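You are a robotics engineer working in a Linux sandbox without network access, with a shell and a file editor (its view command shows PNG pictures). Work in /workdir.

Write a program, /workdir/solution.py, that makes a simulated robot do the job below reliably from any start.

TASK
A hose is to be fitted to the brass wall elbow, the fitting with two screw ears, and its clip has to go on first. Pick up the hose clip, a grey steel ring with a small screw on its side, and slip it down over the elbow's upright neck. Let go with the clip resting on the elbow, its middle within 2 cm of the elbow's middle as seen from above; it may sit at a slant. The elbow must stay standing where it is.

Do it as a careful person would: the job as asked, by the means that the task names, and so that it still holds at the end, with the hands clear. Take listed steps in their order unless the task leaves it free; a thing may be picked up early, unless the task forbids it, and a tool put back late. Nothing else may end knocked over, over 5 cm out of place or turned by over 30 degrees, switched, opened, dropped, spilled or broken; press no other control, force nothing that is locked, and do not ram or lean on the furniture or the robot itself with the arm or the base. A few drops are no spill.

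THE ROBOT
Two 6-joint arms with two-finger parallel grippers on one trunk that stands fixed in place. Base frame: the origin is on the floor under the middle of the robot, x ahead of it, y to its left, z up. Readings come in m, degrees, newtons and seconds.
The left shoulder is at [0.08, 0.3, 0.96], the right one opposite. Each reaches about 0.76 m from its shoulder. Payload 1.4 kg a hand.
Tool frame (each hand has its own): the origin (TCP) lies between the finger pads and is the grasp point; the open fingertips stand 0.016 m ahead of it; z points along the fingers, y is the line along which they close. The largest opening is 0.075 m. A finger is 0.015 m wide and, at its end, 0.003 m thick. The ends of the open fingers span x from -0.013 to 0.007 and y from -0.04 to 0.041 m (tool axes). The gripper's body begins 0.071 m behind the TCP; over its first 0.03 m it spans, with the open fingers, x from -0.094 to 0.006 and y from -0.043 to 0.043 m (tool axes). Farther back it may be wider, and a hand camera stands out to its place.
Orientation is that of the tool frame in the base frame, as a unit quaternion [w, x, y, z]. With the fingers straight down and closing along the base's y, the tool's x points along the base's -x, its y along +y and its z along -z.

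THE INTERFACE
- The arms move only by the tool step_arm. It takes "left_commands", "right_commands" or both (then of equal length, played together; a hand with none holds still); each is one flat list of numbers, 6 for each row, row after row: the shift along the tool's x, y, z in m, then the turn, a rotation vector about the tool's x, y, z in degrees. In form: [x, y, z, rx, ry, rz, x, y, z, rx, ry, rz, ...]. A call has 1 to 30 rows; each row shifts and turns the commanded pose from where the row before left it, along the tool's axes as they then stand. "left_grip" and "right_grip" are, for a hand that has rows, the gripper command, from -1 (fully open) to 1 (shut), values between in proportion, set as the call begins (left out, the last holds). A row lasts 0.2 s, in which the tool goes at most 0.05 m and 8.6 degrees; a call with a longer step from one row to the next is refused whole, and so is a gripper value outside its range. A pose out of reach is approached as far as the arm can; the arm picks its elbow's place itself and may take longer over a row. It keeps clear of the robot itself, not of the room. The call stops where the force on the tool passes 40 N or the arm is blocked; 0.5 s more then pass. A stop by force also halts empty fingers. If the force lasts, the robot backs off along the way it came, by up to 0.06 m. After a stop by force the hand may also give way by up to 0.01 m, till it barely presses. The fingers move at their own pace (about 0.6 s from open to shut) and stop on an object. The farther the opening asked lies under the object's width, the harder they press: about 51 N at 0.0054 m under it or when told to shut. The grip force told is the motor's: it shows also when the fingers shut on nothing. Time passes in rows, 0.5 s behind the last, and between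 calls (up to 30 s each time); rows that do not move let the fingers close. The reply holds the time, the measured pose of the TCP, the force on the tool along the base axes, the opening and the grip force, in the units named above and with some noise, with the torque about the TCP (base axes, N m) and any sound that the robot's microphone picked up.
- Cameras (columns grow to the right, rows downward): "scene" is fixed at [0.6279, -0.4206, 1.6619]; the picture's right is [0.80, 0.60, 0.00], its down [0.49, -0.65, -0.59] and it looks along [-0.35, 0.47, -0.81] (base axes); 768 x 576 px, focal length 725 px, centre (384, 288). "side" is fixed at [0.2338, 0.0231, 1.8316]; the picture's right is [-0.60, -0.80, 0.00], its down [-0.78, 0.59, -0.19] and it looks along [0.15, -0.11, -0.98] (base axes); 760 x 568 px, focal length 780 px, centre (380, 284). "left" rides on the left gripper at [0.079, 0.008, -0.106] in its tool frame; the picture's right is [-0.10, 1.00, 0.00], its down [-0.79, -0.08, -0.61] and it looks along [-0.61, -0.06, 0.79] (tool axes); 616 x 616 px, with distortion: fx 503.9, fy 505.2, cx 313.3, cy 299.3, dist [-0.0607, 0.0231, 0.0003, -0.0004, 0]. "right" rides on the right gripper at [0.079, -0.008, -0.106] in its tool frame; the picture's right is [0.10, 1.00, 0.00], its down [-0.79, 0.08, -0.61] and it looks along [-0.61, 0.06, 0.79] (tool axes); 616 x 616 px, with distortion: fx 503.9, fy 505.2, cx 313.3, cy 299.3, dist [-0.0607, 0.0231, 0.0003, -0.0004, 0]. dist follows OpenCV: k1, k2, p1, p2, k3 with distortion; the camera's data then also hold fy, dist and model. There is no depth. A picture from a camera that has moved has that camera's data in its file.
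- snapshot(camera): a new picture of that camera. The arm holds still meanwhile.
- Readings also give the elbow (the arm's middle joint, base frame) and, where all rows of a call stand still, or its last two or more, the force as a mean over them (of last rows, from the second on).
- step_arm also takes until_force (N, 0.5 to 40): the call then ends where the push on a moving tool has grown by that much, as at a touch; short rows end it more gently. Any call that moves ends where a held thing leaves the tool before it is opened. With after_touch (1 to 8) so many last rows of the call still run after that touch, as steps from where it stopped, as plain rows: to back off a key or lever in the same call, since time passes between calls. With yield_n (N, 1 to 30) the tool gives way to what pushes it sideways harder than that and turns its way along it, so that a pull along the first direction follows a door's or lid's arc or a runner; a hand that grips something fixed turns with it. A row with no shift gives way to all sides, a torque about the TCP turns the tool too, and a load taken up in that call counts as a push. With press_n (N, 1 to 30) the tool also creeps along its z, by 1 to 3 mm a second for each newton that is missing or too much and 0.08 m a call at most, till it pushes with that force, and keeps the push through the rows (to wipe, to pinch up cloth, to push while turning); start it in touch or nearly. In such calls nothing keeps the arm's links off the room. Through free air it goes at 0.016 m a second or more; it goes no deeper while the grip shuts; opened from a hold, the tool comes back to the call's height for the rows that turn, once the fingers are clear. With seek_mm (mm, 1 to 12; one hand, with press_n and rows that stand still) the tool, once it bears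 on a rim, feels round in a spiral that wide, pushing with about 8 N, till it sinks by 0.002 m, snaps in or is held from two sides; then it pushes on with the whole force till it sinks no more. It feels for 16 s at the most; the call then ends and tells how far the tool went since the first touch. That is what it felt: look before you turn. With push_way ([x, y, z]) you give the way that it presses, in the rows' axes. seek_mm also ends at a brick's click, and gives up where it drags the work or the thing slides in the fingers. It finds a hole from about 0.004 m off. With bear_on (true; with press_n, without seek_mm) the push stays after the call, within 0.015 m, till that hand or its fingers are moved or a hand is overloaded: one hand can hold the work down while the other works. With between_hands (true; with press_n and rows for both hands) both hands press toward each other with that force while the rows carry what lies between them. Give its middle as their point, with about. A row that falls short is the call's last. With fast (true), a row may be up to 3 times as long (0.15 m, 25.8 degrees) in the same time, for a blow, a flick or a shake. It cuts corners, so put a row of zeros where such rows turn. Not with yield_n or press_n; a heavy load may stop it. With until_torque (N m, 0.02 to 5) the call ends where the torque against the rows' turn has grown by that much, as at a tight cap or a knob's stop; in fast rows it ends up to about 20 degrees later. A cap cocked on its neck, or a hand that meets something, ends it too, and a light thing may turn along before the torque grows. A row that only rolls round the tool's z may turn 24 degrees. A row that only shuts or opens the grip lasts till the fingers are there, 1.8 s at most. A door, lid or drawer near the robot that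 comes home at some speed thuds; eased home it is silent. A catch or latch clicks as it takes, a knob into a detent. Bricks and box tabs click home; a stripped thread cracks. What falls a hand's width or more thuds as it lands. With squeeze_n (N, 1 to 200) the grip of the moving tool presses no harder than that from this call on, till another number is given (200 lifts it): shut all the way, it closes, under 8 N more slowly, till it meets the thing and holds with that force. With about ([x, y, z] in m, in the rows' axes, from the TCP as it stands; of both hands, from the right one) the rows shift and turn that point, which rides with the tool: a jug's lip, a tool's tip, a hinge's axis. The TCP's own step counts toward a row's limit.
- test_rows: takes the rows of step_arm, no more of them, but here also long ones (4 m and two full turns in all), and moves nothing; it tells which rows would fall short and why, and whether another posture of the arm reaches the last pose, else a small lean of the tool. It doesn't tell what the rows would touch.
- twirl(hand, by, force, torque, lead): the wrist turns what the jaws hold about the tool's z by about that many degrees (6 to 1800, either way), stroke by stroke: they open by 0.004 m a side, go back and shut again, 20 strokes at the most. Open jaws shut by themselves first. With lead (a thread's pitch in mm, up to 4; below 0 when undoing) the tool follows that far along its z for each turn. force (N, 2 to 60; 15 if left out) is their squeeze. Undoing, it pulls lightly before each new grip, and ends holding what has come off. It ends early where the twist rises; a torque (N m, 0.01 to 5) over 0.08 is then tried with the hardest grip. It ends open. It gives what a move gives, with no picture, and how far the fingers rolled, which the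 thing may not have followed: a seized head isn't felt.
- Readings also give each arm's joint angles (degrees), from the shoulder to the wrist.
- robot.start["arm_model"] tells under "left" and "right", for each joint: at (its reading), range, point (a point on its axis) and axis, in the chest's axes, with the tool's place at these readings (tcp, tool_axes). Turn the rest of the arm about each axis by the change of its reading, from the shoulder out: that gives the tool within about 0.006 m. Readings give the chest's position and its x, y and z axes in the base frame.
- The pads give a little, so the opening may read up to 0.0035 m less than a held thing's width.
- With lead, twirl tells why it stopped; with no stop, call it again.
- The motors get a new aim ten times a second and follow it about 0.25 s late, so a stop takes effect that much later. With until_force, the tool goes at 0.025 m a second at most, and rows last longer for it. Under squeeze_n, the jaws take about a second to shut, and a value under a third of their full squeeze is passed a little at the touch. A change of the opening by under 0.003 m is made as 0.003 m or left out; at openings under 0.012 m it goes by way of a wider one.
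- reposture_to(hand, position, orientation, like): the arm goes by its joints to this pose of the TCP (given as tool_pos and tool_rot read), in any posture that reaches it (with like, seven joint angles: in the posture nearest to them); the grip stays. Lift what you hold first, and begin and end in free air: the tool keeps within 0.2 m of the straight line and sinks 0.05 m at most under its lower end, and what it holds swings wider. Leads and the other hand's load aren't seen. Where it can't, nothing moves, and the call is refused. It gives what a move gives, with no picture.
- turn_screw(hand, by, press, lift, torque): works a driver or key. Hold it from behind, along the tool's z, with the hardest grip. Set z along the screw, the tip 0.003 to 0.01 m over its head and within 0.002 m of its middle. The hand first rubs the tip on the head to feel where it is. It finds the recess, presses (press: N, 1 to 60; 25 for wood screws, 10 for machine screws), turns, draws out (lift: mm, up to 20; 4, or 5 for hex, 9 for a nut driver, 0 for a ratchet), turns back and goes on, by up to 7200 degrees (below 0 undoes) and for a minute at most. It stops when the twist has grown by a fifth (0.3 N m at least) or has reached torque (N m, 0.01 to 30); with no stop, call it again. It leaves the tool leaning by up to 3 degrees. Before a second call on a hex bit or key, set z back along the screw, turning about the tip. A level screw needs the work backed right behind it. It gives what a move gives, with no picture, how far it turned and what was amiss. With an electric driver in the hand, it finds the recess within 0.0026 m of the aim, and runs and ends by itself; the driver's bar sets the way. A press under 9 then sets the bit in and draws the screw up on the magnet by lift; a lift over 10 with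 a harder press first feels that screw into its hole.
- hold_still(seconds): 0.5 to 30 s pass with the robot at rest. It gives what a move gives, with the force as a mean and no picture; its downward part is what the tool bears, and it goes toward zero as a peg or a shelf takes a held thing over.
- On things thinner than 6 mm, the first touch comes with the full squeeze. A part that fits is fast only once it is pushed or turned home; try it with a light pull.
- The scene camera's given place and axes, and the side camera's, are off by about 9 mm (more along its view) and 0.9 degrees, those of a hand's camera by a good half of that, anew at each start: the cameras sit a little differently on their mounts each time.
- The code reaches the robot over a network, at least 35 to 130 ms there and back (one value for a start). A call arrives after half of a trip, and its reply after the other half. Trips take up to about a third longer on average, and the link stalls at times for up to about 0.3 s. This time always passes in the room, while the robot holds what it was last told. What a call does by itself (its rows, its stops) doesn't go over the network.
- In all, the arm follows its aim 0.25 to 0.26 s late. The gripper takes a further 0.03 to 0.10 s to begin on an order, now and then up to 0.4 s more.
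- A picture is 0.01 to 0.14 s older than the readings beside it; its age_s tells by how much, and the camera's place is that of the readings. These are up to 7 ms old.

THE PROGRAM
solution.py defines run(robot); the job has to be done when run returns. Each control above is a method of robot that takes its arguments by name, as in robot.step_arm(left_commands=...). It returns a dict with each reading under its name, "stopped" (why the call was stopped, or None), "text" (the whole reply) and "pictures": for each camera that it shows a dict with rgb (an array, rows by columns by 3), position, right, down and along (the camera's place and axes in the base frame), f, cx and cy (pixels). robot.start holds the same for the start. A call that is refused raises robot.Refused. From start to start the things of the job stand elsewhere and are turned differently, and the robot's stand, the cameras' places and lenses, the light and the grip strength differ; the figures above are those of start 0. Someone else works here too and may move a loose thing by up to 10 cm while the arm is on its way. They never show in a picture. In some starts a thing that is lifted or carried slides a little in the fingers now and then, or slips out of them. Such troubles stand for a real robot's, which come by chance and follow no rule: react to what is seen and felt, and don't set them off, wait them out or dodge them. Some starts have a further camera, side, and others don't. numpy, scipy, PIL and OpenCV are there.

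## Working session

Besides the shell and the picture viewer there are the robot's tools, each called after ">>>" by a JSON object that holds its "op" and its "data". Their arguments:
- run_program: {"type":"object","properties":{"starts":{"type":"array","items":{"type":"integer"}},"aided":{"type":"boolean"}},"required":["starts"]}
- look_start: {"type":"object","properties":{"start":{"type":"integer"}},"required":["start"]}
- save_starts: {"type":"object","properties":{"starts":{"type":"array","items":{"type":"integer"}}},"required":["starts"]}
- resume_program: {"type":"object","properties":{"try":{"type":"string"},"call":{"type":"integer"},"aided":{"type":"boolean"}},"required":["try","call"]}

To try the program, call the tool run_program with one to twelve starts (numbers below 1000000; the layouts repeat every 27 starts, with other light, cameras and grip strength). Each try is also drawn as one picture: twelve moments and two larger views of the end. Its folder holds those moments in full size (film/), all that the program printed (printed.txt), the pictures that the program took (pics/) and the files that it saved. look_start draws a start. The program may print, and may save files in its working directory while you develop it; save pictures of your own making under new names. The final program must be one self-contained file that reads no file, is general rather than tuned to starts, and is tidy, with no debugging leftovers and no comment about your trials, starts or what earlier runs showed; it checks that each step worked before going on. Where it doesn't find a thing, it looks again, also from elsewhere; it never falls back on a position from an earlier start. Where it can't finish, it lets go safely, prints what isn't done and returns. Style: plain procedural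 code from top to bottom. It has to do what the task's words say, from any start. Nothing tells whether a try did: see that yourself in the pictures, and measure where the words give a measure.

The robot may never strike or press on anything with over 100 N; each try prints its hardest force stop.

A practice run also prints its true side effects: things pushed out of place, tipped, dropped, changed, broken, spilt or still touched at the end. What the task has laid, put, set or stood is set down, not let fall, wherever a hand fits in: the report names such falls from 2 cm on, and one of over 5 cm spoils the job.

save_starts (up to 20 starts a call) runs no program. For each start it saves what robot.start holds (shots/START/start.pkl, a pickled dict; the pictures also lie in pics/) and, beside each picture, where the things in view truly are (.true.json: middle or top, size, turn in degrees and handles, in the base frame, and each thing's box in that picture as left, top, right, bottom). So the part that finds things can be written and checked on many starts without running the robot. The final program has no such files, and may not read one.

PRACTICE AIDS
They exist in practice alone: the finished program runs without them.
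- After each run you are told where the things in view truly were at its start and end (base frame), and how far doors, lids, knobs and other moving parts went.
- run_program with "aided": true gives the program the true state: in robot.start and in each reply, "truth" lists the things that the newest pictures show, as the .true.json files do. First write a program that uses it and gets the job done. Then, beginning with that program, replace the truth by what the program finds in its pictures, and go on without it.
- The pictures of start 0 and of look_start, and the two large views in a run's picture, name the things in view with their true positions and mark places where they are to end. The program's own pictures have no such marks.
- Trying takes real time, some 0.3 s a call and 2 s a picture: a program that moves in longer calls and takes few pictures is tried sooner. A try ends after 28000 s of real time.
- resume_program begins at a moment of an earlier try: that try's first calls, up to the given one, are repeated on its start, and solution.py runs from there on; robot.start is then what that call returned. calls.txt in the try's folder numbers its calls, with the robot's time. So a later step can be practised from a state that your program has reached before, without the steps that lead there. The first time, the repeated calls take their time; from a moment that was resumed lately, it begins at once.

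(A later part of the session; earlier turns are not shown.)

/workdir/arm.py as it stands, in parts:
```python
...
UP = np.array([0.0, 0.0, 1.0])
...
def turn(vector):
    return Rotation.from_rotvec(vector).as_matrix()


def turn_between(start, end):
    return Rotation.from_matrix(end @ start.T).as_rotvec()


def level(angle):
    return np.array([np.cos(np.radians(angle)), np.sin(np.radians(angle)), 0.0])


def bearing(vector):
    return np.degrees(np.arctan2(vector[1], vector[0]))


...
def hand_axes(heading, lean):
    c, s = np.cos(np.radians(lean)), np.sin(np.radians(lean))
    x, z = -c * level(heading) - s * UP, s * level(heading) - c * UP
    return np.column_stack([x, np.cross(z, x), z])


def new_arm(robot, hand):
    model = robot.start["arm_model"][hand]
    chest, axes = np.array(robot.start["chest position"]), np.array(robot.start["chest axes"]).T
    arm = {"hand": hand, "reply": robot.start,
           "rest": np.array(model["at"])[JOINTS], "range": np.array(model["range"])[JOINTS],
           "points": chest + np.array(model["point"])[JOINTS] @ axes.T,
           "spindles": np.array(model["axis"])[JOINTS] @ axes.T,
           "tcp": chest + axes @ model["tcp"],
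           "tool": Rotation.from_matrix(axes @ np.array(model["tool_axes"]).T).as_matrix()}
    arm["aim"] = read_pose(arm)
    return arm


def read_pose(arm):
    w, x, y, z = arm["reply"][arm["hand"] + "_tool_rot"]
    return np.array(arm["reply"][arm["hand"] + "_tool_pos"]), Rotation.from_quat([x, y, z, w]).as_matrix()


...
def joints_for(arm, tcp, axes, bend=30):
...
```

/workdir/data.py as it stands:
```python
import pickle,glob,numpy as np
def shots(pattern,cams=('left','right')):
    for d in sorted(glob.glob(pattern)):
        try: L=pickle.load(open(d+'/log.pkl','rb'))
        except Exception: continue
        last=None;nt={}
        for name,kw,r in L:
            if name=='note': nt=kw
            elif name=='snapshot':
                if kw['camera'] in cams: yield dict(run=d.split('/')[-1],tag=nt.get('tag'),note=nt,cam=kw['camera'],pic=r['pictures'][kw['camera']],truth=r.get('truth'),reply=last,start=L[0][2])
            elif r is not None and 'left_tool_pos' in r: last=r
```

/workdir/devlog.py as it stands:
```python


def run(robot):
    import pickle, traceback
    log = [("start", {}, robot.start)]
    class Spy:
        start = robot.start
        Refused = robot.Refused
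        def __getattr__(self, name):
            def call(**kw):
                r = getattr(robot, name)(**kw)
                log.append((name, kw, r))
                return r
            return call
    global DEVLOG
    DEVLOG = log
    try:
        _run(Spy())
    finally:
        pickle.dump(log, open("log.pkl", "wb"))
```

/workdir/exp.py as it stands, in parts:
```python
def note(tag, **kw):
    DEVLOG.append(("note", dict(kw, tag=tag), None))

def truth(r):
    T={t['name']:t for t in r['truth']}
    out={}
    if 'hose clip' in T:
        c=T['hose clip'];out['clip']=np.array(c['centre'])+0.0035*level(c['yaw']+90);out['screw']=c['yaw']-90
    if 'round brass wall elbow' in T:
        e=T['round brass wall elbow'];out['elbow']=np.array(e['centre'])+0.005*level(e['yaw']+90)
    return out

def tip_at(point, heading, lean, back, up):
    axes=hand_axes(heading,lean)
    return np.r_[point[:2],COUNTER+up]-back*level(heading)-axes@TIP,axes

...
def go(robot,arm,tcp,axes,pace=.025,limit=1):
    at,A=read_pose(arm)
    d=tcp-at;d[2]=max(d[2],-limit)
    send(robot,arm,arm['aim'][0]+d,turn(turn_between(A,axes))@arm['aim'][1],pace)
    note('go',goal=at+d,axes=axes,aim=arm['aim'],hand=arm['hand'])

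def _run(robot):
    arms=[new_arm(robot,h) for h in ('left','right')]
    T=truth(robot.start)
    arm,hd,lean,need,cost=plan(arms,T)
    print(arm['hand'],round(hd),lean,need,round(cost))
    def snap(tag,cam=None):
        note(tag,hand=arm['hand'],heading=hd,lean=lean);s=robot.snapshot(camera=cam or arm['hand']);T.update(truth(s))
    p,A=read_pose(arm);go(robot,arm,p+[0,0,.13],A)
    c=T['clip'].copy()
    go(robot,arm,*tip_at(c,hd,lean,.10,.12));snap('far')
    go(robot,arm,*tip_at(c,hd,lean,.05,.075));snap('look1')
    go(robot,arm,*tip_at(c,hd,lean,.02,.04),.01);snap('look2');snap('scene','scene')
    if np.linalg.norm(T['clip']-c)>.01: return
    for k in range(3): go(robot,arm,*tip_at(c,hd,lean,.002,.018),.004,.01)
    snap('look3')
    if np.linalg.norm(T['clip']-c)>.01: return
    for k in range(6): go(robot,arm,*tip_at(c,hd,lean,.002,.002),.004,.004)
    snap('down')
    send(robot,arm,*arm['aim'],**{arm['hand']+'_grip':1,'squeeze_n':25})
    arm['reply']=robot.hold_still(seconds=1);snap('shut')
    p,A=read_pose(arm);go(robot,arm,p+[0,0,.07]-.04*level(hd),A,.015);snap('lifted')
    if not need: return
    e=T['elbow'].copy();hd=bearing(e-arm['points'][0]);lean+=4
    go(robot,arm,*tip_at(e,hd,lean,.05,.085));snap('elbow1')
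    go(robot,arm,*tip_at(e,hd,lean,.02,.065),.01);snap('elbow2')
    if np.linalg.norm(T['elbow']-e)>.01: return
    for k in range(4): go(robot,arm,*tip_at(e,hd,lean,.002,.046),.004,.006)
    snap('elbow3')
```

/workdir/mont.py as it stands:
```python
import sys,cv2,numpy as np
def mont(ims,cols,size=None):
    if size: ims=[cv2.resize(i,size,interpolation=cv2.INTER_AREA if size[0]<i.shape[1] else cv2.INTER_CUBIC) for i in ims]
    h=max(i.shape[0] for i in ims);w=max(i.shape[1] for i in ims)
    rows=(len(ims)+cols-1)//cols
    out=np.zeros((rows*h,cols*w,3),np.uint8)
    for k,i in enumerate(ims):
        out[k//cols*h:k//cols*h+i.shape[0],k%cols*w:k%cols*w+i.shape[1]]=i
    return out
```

View /workdir/v/m1.jpg

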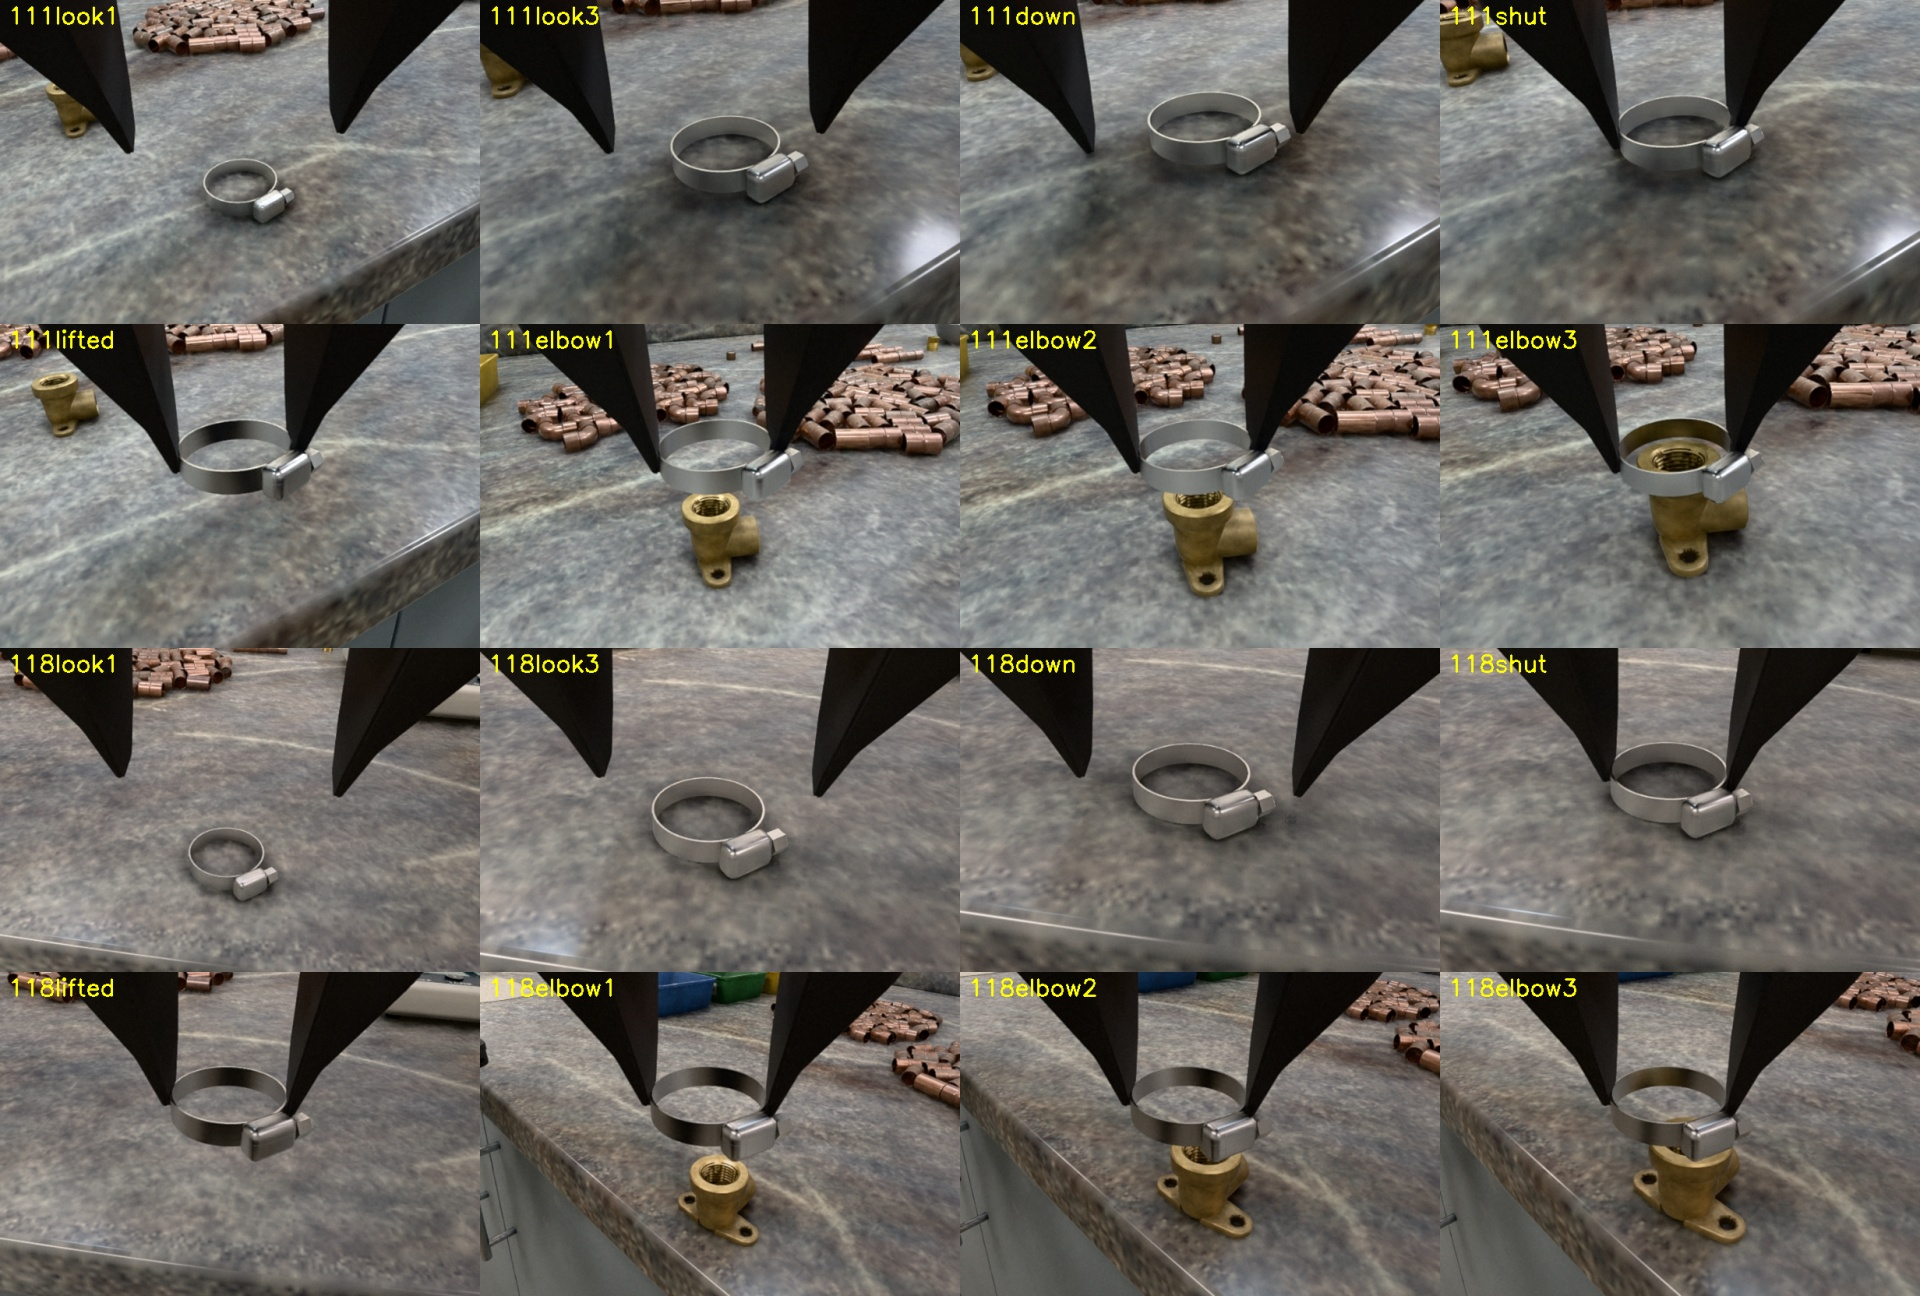

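```bash
cd /workdir; python3 -c "
from data import *
from mont import *
ims=[]
def crop(s,c,r=110):
    im=s['pic']['rgb'][::-1,::-1,::-1].copy();return cv2.resize(cv2.getRectSubPix(im,(2*r,2*r),c),(660,660),interpolation=cv2.INTER_CUBIC)
S={(s['run'][-3:],s['tag']):s for s in shots('runs/007_start1[01]*')}
L=pickle.load(open('runs/003_start0/log.pkl','rb'))
ims=[crop({'pic':L[12][2]['pictures']['right']},(305,485),100),crop(S['111','elbow1'],(305,475),75),crop(S['109','elbow1'],(305,475),90),crop({'pic':L[4][2]['pictures']['right']},(320,400),105),crop(S['109','look2'],(310,440),100),crop(S['118','down'],(170,345),30)]
cv2.imwrite('v/m1.jpg',mont(ims,3))
"
```

```text
(no output)
```

View /workdir/v/m1.jpg

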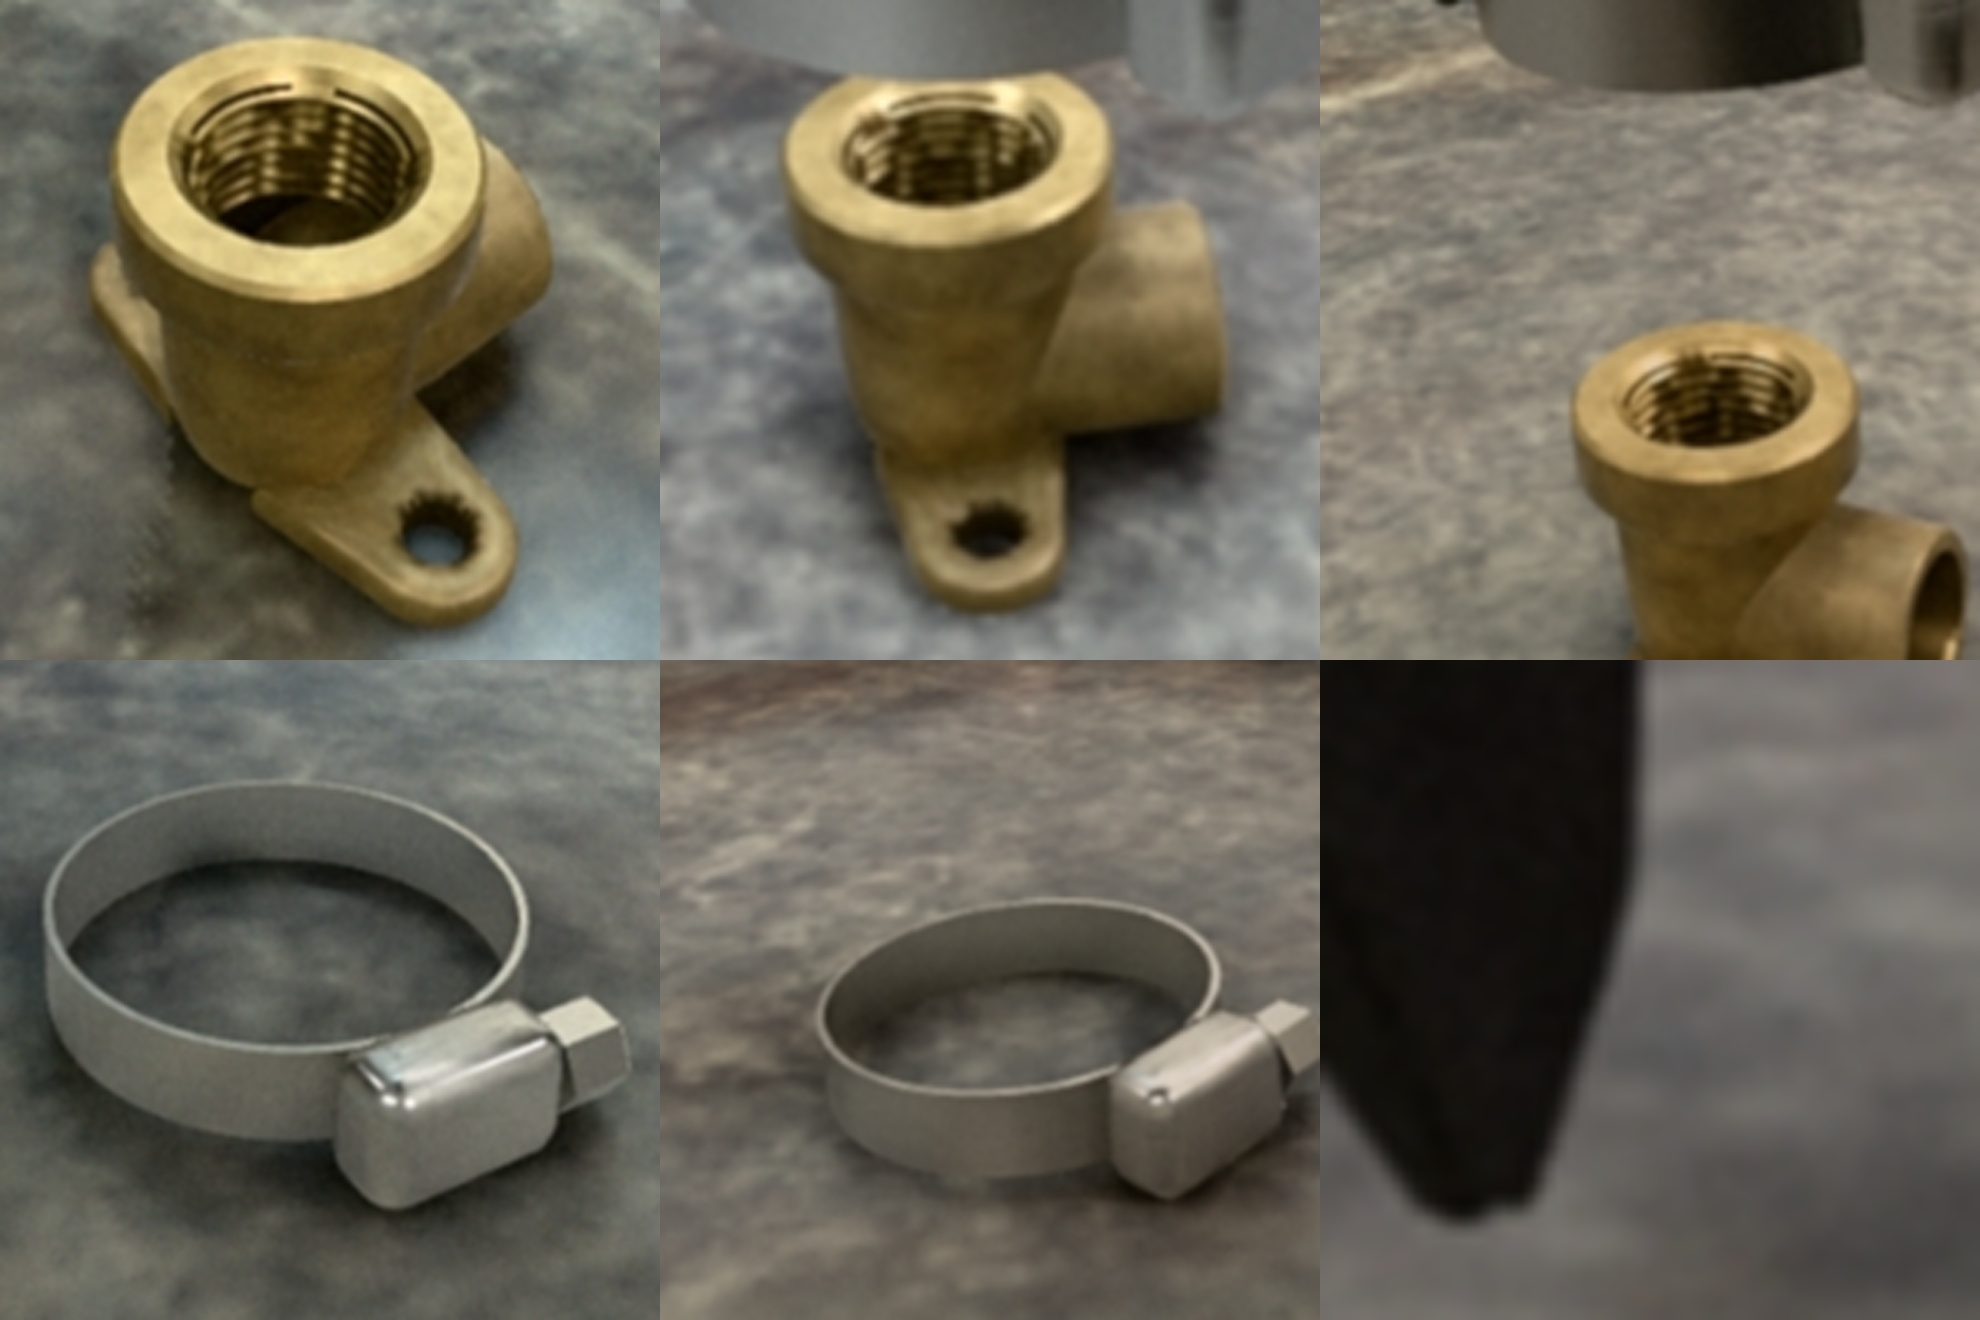

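```bash
cd /workdir; cat > vis.py <<'E'
import cv2
import numpy as np
from arm import *

D = dict(r_out=.021, r_in=.020, band=.0095,
         flange=.015, bore=.0103, flange_h=.007, neck=.0123, neck_low=.028, out_r=.0095, out_z=.0205, out_len=.026,
         ear_x=.021, ear_r=.006, ear_w=.009, ear_top=.030, height=.0335, face=.0146, bevel=.0004)


def view_of(picture):
    rgb = picture["rgb"].astype(np.float32)
    middle = rgb[rgb.mean(2) > np.percentile(rgb.mean(2), 55)]
    rgb = cv2.GaussianBlur(rgb * (128 / np.median(middle, axis=0)), (0, 0), 0.6)
    axes = Rotation.from_matrix(np.array([picture["right"], picture["down"], picture["along"]])).as_matrix()
    return {"eye": np.array(picture["position"]), "axes": axes, "rgb": rgb,
            "focal": np.array([picture["f"], picture.get("fy", picture["f"])]),
            "centre": np.array([picture["cx"], picture["cy"]]) - 0.5, "dist": picture.get("dist", np.zeros(5)),
            "grey": rgb.mean(2), "brass": rgb @ np.float32([-0.6, 2.0, -1.4])}


def project(view, points):
    seen = (points - view["eye"]) @ view["axes"].T
    depth = np.maximum(seen[..., 2], 1e-3)
    x, y = np.clip(seen[..., 0] / depth, -2, 2), np.clip(seen[..., 1] / depth, -2, 2)
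    k1, k2, p1, p2, k3 = view["dist"]
    rr = x * x + y * y
    radial = 1 + rr * (k1 + rr * (k2 + rr * k3))
    bent = [x * radial + 2 * p1 * x * y + p2 * (rr + 2 * x * x), y * radial + 2 * p2 * x * y + p1 * (rr + 2 * y * y)]
    return np.stack(bent, -1) * view["focal"] + view["centre"]


def ray(view, pixel):
    flat = cv2.undistortPoints(np.reshape((pixel - view["centre"]) / view["focal"], (1, 1, 2)), np.eye(3), view["dist"])
    return np.append(flat, 1) @ view["axes"]


def sample(image, pixels):
    pixels = pixels.astype(np.float32)
    return cv2.remap(image, pixels[..., 0], pixels[..., 1], cv2.INTER_CUBIC, borderMode=cv2.BORDER_REPLICATE)


def circle(radius, z, x=0.0, count=48):
    angle = np.arange(count) * 2 * np.pi / count
    return np.column_stack([x + radius * np.cos(angle), radius * np.sin(angle), np.full(count, z)])


def hull(see, points):
    return points[cv2.convexHull(see(points).astype(np.float32), clockwise=True, returnPoints=False)[:, 0]]


def within(outline, pixels, margin=0.0):
    """How far pixels lie inside a convex outline."""
    sides = np.roll(outline, -1, 0) - outline
    inward = sides[:, ::-1] * [1, -1] / (np.linalg.norm(sides, axis=1)[:, None] + 1e-9)
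    return (pixels @ inward.T - (outline * inward).sum(1)).min(1) > margin


def trace(see, loop, kind, spacing=0.0012):
    """Rows of: point on the loop, inward normal in the picture, kind."""
    loop = np.vstack([loop, loop[:1]])
    pixels = see(loop)
    run = np.r_[0, np.cumsum(np.linalg.norm(np.diff(loop, axis=0), axis=1))]
    at = np.arange(spacing / 2, run[-1], spacing)
    points = np.column_stack([np.interp(at, run, c) for c in loop.T])
    side = np.diff(pixels, axis=0)[np.searchsorted(run, at) - 1]
    inward = side[:, ::-1] * [1, -1] / (np.linalg.norm(side, axis=1)[:, None] + 1e-9)
    return np.column_stack([points, inward, np.full(len(at), kind)])


ANY, LIGHTER, DARKER, BRASS = 0, 1, -1, 2


def clip_edges(see):
    rim, mouth = circle(D["r_out"], 0), circle(D["r_in"], 0)
    wall = trace(see, hull(see, np.vstack([rim, circle(D["r_out"], -D["band"])])), ANY)
    floor = trace(see, circle(D["r_in"], -D["band"]), ANY)
    return np.vstack([trace(see, rim, LIGHTER), trace(see, mouth, DARKER), wall[wall[:, 2] < -0.001],
                      floor[within(see(mouth), see(floor[:, :3]), 1)]])


def elbow_parts():
    flange = [circle(D["face"], 0), circle(D["flange"], -D["bevel"]), circle(D["flange"], -D["flange_h"])]
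    neck = [circle(D["neck"], -0.003), circle(D["neck"], -D["neck_low"])]
    outlet = [circle(D["out_r"], x)[:, ::-1] - [0, 0, D["out_z"]] for x in (0, D["out_len"])]
    ears = [circle(r, z, y)[:, [1, 0, 2]] for z in (-D["ear_top"], -D["height"])
            for r, y in ((D["ear_r"], D["ear_x"]), (D["ear_r"], -D["ear_x"]), (D["ear_w"], 0))]
    return [np.vstack(part) for part in (flange, neck, outlet, ears)]


def elbow_edges(see):
    hulls = [hull(see, part) for part in elbow_parts()]
    face = trace(see, circle(D["face"], 0), LIGHTER)
    edges = [trace(see, circle(D["bore"], 0), DARKER), face[within(see(hulls[0]), see(face[:, :3]), 2)]]
    for own in hulls:
        edge = trace(see, own, BRASS)
        for other in hulls:
            if other is not own:
                edge = edge[~within(see(other), see(edge[:, :3]), -1)]
        edges.append(edge)
    return np.vstack(edges)


def edge_strength(view, pixels, edges, reach):
    """Slope of the picture across each edge, at half-pixel steps."""
    steps = np.arange(-reach - 0.5, reach + 0.51, 0.5)
    inward, kind = edges[:, 3:5], edges[:, 5:6]
    line = pixels[:, None] + steps[:, None] * inward[:, None]
    along = inward[:, None, ::-1] * [1, -1]
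    profile = np.zeros(line.shape[:2])
    for name, rows in (("grey", kind[:, 0] != BRASS), ("brass", kind[:, 0] == BRASS)):
        if rows.any():
            profile[rows] = sum(sample(view[name], line[rows] + k * along[rows]) for k in (-1, 0, 1)) / 3
    slope = profile[:, 2:] - profile[:, :-2]
    return steps[1:-1], np.where(kind == ANY, np.abs(slope), np.maximum(slope * np.sign(kind), 0))


def fit(view, shape, centre, axes, loose=(0.02, 0.15, 0.3), widths=(4, 3, 2, 1.4, 1, 0.7, 0.7), hidden=None, debug=None):
    start, start_axes = centre, axes
    prior = 1 / np.array([loose[0]] * 3 + [loose[1]] * 2 + [loose[2]]) ** 2
    for width in widths:
        edges = shape(lambda points: project(view, centre + points @ axes.T))
        total = len(edges)
        pixels = project(view, centre + edges[:, :3] @ axes.T)
        keep = ((pixels > 2) & (pixels < np.array(view["grey"].shape[::-1]) - 3)).all(1)
        if hidden is not None:
            keep &= sample(hidden, pixels[None])[0] < 0.5
        if keep.sum() < 0.3 * total:
            return None
        edges, pixels = edges[keep], pixels[keep]
        steps, slope = edge_strength(view, pixels, edges, np.ceil(2.5 * width))
        before, here, after = slope[:, :-2], slope[:, 1:-1], slope[:, 2:]
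        peak = (here > before) & (here >= after)
        offsets = steps[1:-1] + np.where(peak, 0.25 * (after - before) / np.maximum(2 * here - before - after, 1e-6), 0)
        strength = peak * here ** 2 / (here ** 2 + 6.0 ** 2)
        arms = edges[:, :3] @ axes.T
        moves = [np.tile(unit, (len(arms), 1)) for unit in np.eye(3)] + [np.cross(unit, arms) for unit in axes.T]
        jacobian = np.column_stack([((project(view, centre + arms + 1e-5 * move) - pixels) * edges[:, 3:5]).sum(1) / 1e-5
                                    for move in moves])
        drift = np.r_[centre - start, axes.T @ turn_between(start_axes, axes)]
        change = np.zeros(6)
        for _ in range(5):
            votes = strength * np.exp(-0.5 * ((offsets - (jacobian @ change)[:, None]) / width) ** 2)
            weight = votes.sum(1) / (votes.sum(1) + 0.3) / width ** 2
            target = (votes * offsets).sum(1) / (votes.sum(1) + 1e-9)
            change = np.linalg.solve(jacobian.T * weight @ jacobian + np.diag(prior), jacobian.T @ (weight * target) - prior * drift)
        centre, axes = centre + change[:3], axes @ turn(change[3:])
    if debug is not None:
        debug.update(edges=edges, pixels=project(view, centre + edges[:, :3] @ axes.T), votes=votes.max(1), res=target - jacobian @ change, J=jacobian, w=weight)
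    return {"centre": centre, "axes": axes, "score": votes.max(1).mean(), "share": keep.sum() / total}


def rim_map(view, z, tilt, pivot, xs, ys):
    grid = np.stack(np.broadcast_arrays(xs[None], ys[:, None], z), -1)
    return pivot + (grid - pivot) @ tilt.T
E
cat > dv.py <<'E'
from vis import *
from data import *
from mont import mont
def truth(things):
    T={t['name']:t for t in things};out={}
    if 'hose clip' in T:
        c=T['hose clip'];out['clip']=np.array(c['centre'])+0.0035*level(c['yaw']+90)+[0,0,.005];out['screw']=c['yaw']-90;out['tilt']=c['tilt']
    if 'round brass wall elbow' in T:
        e=T['round brass wall elbow'];out['elbow']=np.array(e['centre'])+0.0055*level(e['yaw']+90);out['elbow'][2]=.9335;out['outlet']=e['yaw']-90
    return out
def draw(view,dbg,r=110,k=3,txt='',c=None):
    im=np.clip(view['rgb'][:,:,::-1]*1.2,0,255).astype(np.uint8)
    if c is None: c=np.round(dbg['pixels'].mean(0))
    im=cv2.resize(cv2.getRectSubPix(im,(2*r+1,2*r+1),tuple(map(float,c))),None,fx=k,fy=k,interpolation=cv2.INTER_CUBIC)
    for p,v in zip(dbg.get('pixels',[]),dbg.get('votes',[])):
        q=((p-c+r+.5)*k-.5)*16;cv2.circle(im,(int(q[0]),int(q[1])),14,(0,255,0) if v>.3 else (0,0,255),-1,cv2.LINE_AA,4)
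    im=im[::-1,::-1].copy();cv2.putText(im,txt,(5,18),0,.55,(0,255,255),1,cv2.LINE_AA)
    return im
def brute(view,shape,c,A,span=36,step=9):
    best=None
    d=np.linalg.norm(c-view['eye'])/504
    for i in np.arange(-span,span+1,step):
        for j in np.arange(-span,span+1,step):
            f=fit(view,shape,c+d*(i*view['axes'][0]+j*view['axes'][1]),A,widths=(5,3,2))
            if f and (best is None or f['score']>best['score']): best=f
    return best
E
cat > t1.py <<'E'
from dv import *
import time
S=[s for s in shots('runs/007_start1*') if s['run'][-3:] in ('109','111','118')]
ims=[]
for s in S:
    if s['tag'] not in ('look2','elbow1'): continue
    v=view_of(s['pic']);T=truth(s['truth'])
    sh,c,A=(clip_edges,T['clip'],np.eye(3)) if s['tag']=='look2' else (elbow_edges,T['elbow'],turn(UP*np.radians(T['outlet'])))
    f=brute(v,sh,c,A);dbg={};t=time.time()
    f=fit(v,sh,f['centre'],f['axes'],debug=dbg)
    print(s['run'],s['tag'],np.round((f['centre']-c)*1e3,1),np.round(np.degrees(f['axes'][:2,2]),1),round(f['score'],2),round(time.time()-t,3))
    ims.append(draw(v,dbg,r=80,k=4))
cv2.imwrite('v/m1.jpg',mont(ims[0::2]+ims[1::2],3))
E
OMP_NUM_THREADS=1 python3 t1.py
```

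```text
007_start109 look2 [-0.7 -3.9 -2.7] [3.1 3.7] 0.59 0.017
007_start109 elbow1 [-8.  -8.3  0. ] [-2.7  4.9] 0.33 0.026
007_start111 look2 [ 3.3 -6.2  3.1] [-0.2  1.4] 0.62 0.015
007_start111 elbow1 [10.3 -3.1  3.6] [-5.  -2.1] 0.31 0.028
007_start118 look2 [-3.3  2.4 -4.7] [3.5 1.6] 0.64 0.015
007_start118 elbow1 [-2.2 -3.9 -5.1] [-0.1 -1.4] 0.36 0.027
```

View /workdir/v/m1.jpg

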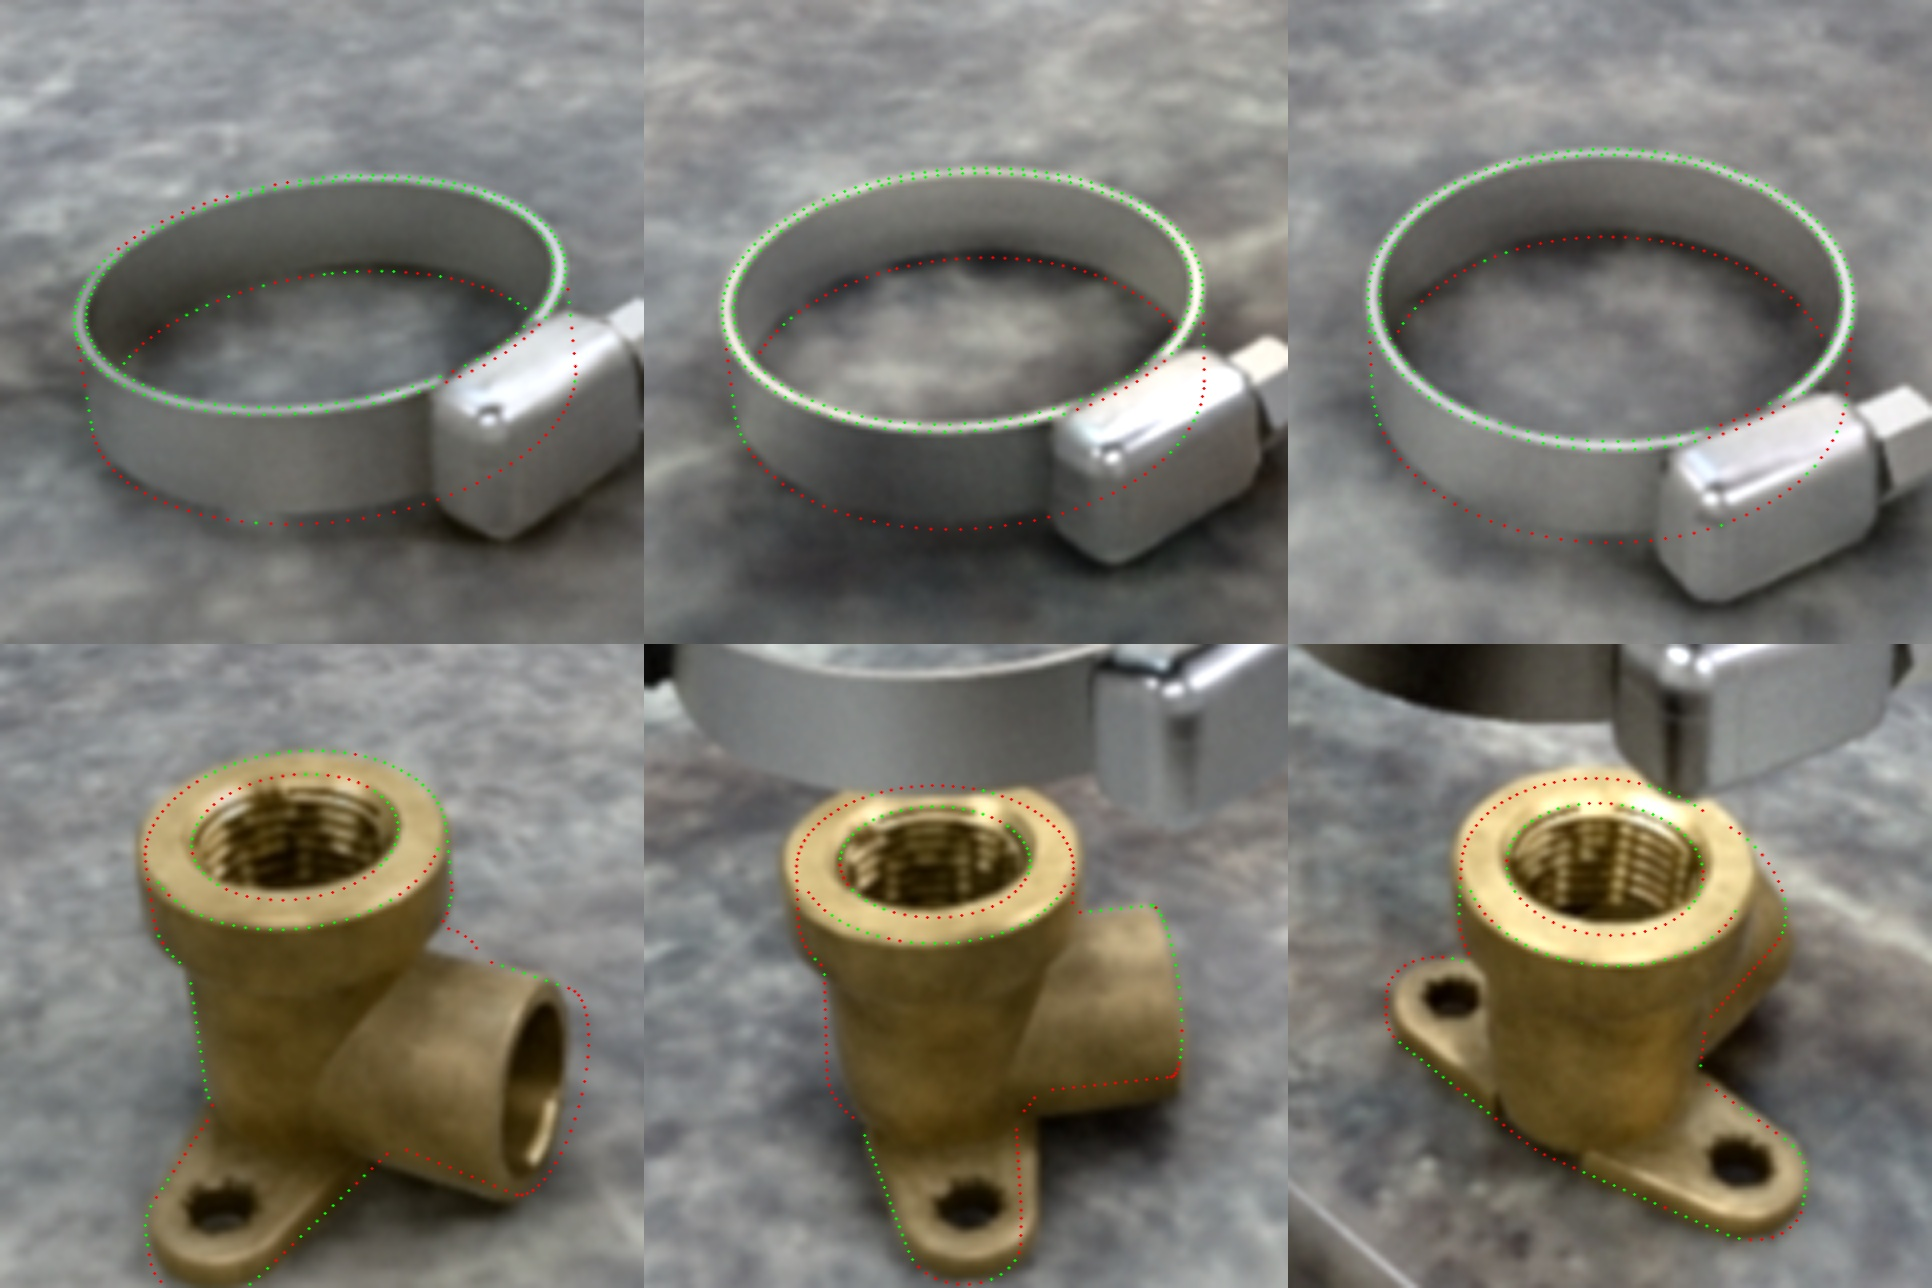

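```bash
cd /workdir
python3 - <<'E'
src=open('exp.py').read()
src=src[:src.index('def _run')]+'''
def _run(robot):
    arms=[new_arm(robot,h) for h in ('left','right')]
    T=truth(robot.start)
    for what in ('elbow','clip'):
        arm=min(arms,key=lambda a:np.linalg.norm(T[what]-a['points'][0]))
        p,A=read_pose(arm);go(robot,arm,np.r_[p[:2],1.02],A)
        for off,lean,back,up in ((0,25,.05,.11),(0,25,0.0,.09),(0,25,0,.07),(0,25,0,.05),(-35,30,.02,.06),(-35,40,.02,.055),(0,40,.01,.05),(0,40,.03,.07),(35,40,.02,.06),(35,25,.02,.06),(35,10,.03,.08)):
            hd=bearing(T[what]-arm['points'][0])+off
            goal=tip_at(T[what],hd,lean,back,up)
            if joints_for(arm,*goal) is None: continue
            go(robot,arm,*goal,.012)
            note(what,hand=arm['hand'],heading=hd,lean=lean);T.update(truth(robot.snapshot(camera=arm['hand'])))
        p,A=read_pose(arm);go(robot,arm,np.r_[p[:2],1.02],A)
        go(robot,arm,np.array([.33,arm['points'][0][1],1.02]),hand_axes(0,0))
    robot.snapshot(camera=arm['hand'])
'''
open('exp2.py','w').write(src)
E
cat arm.py exp2.py devlog.py > solution.py
```

```text
(no output)
```

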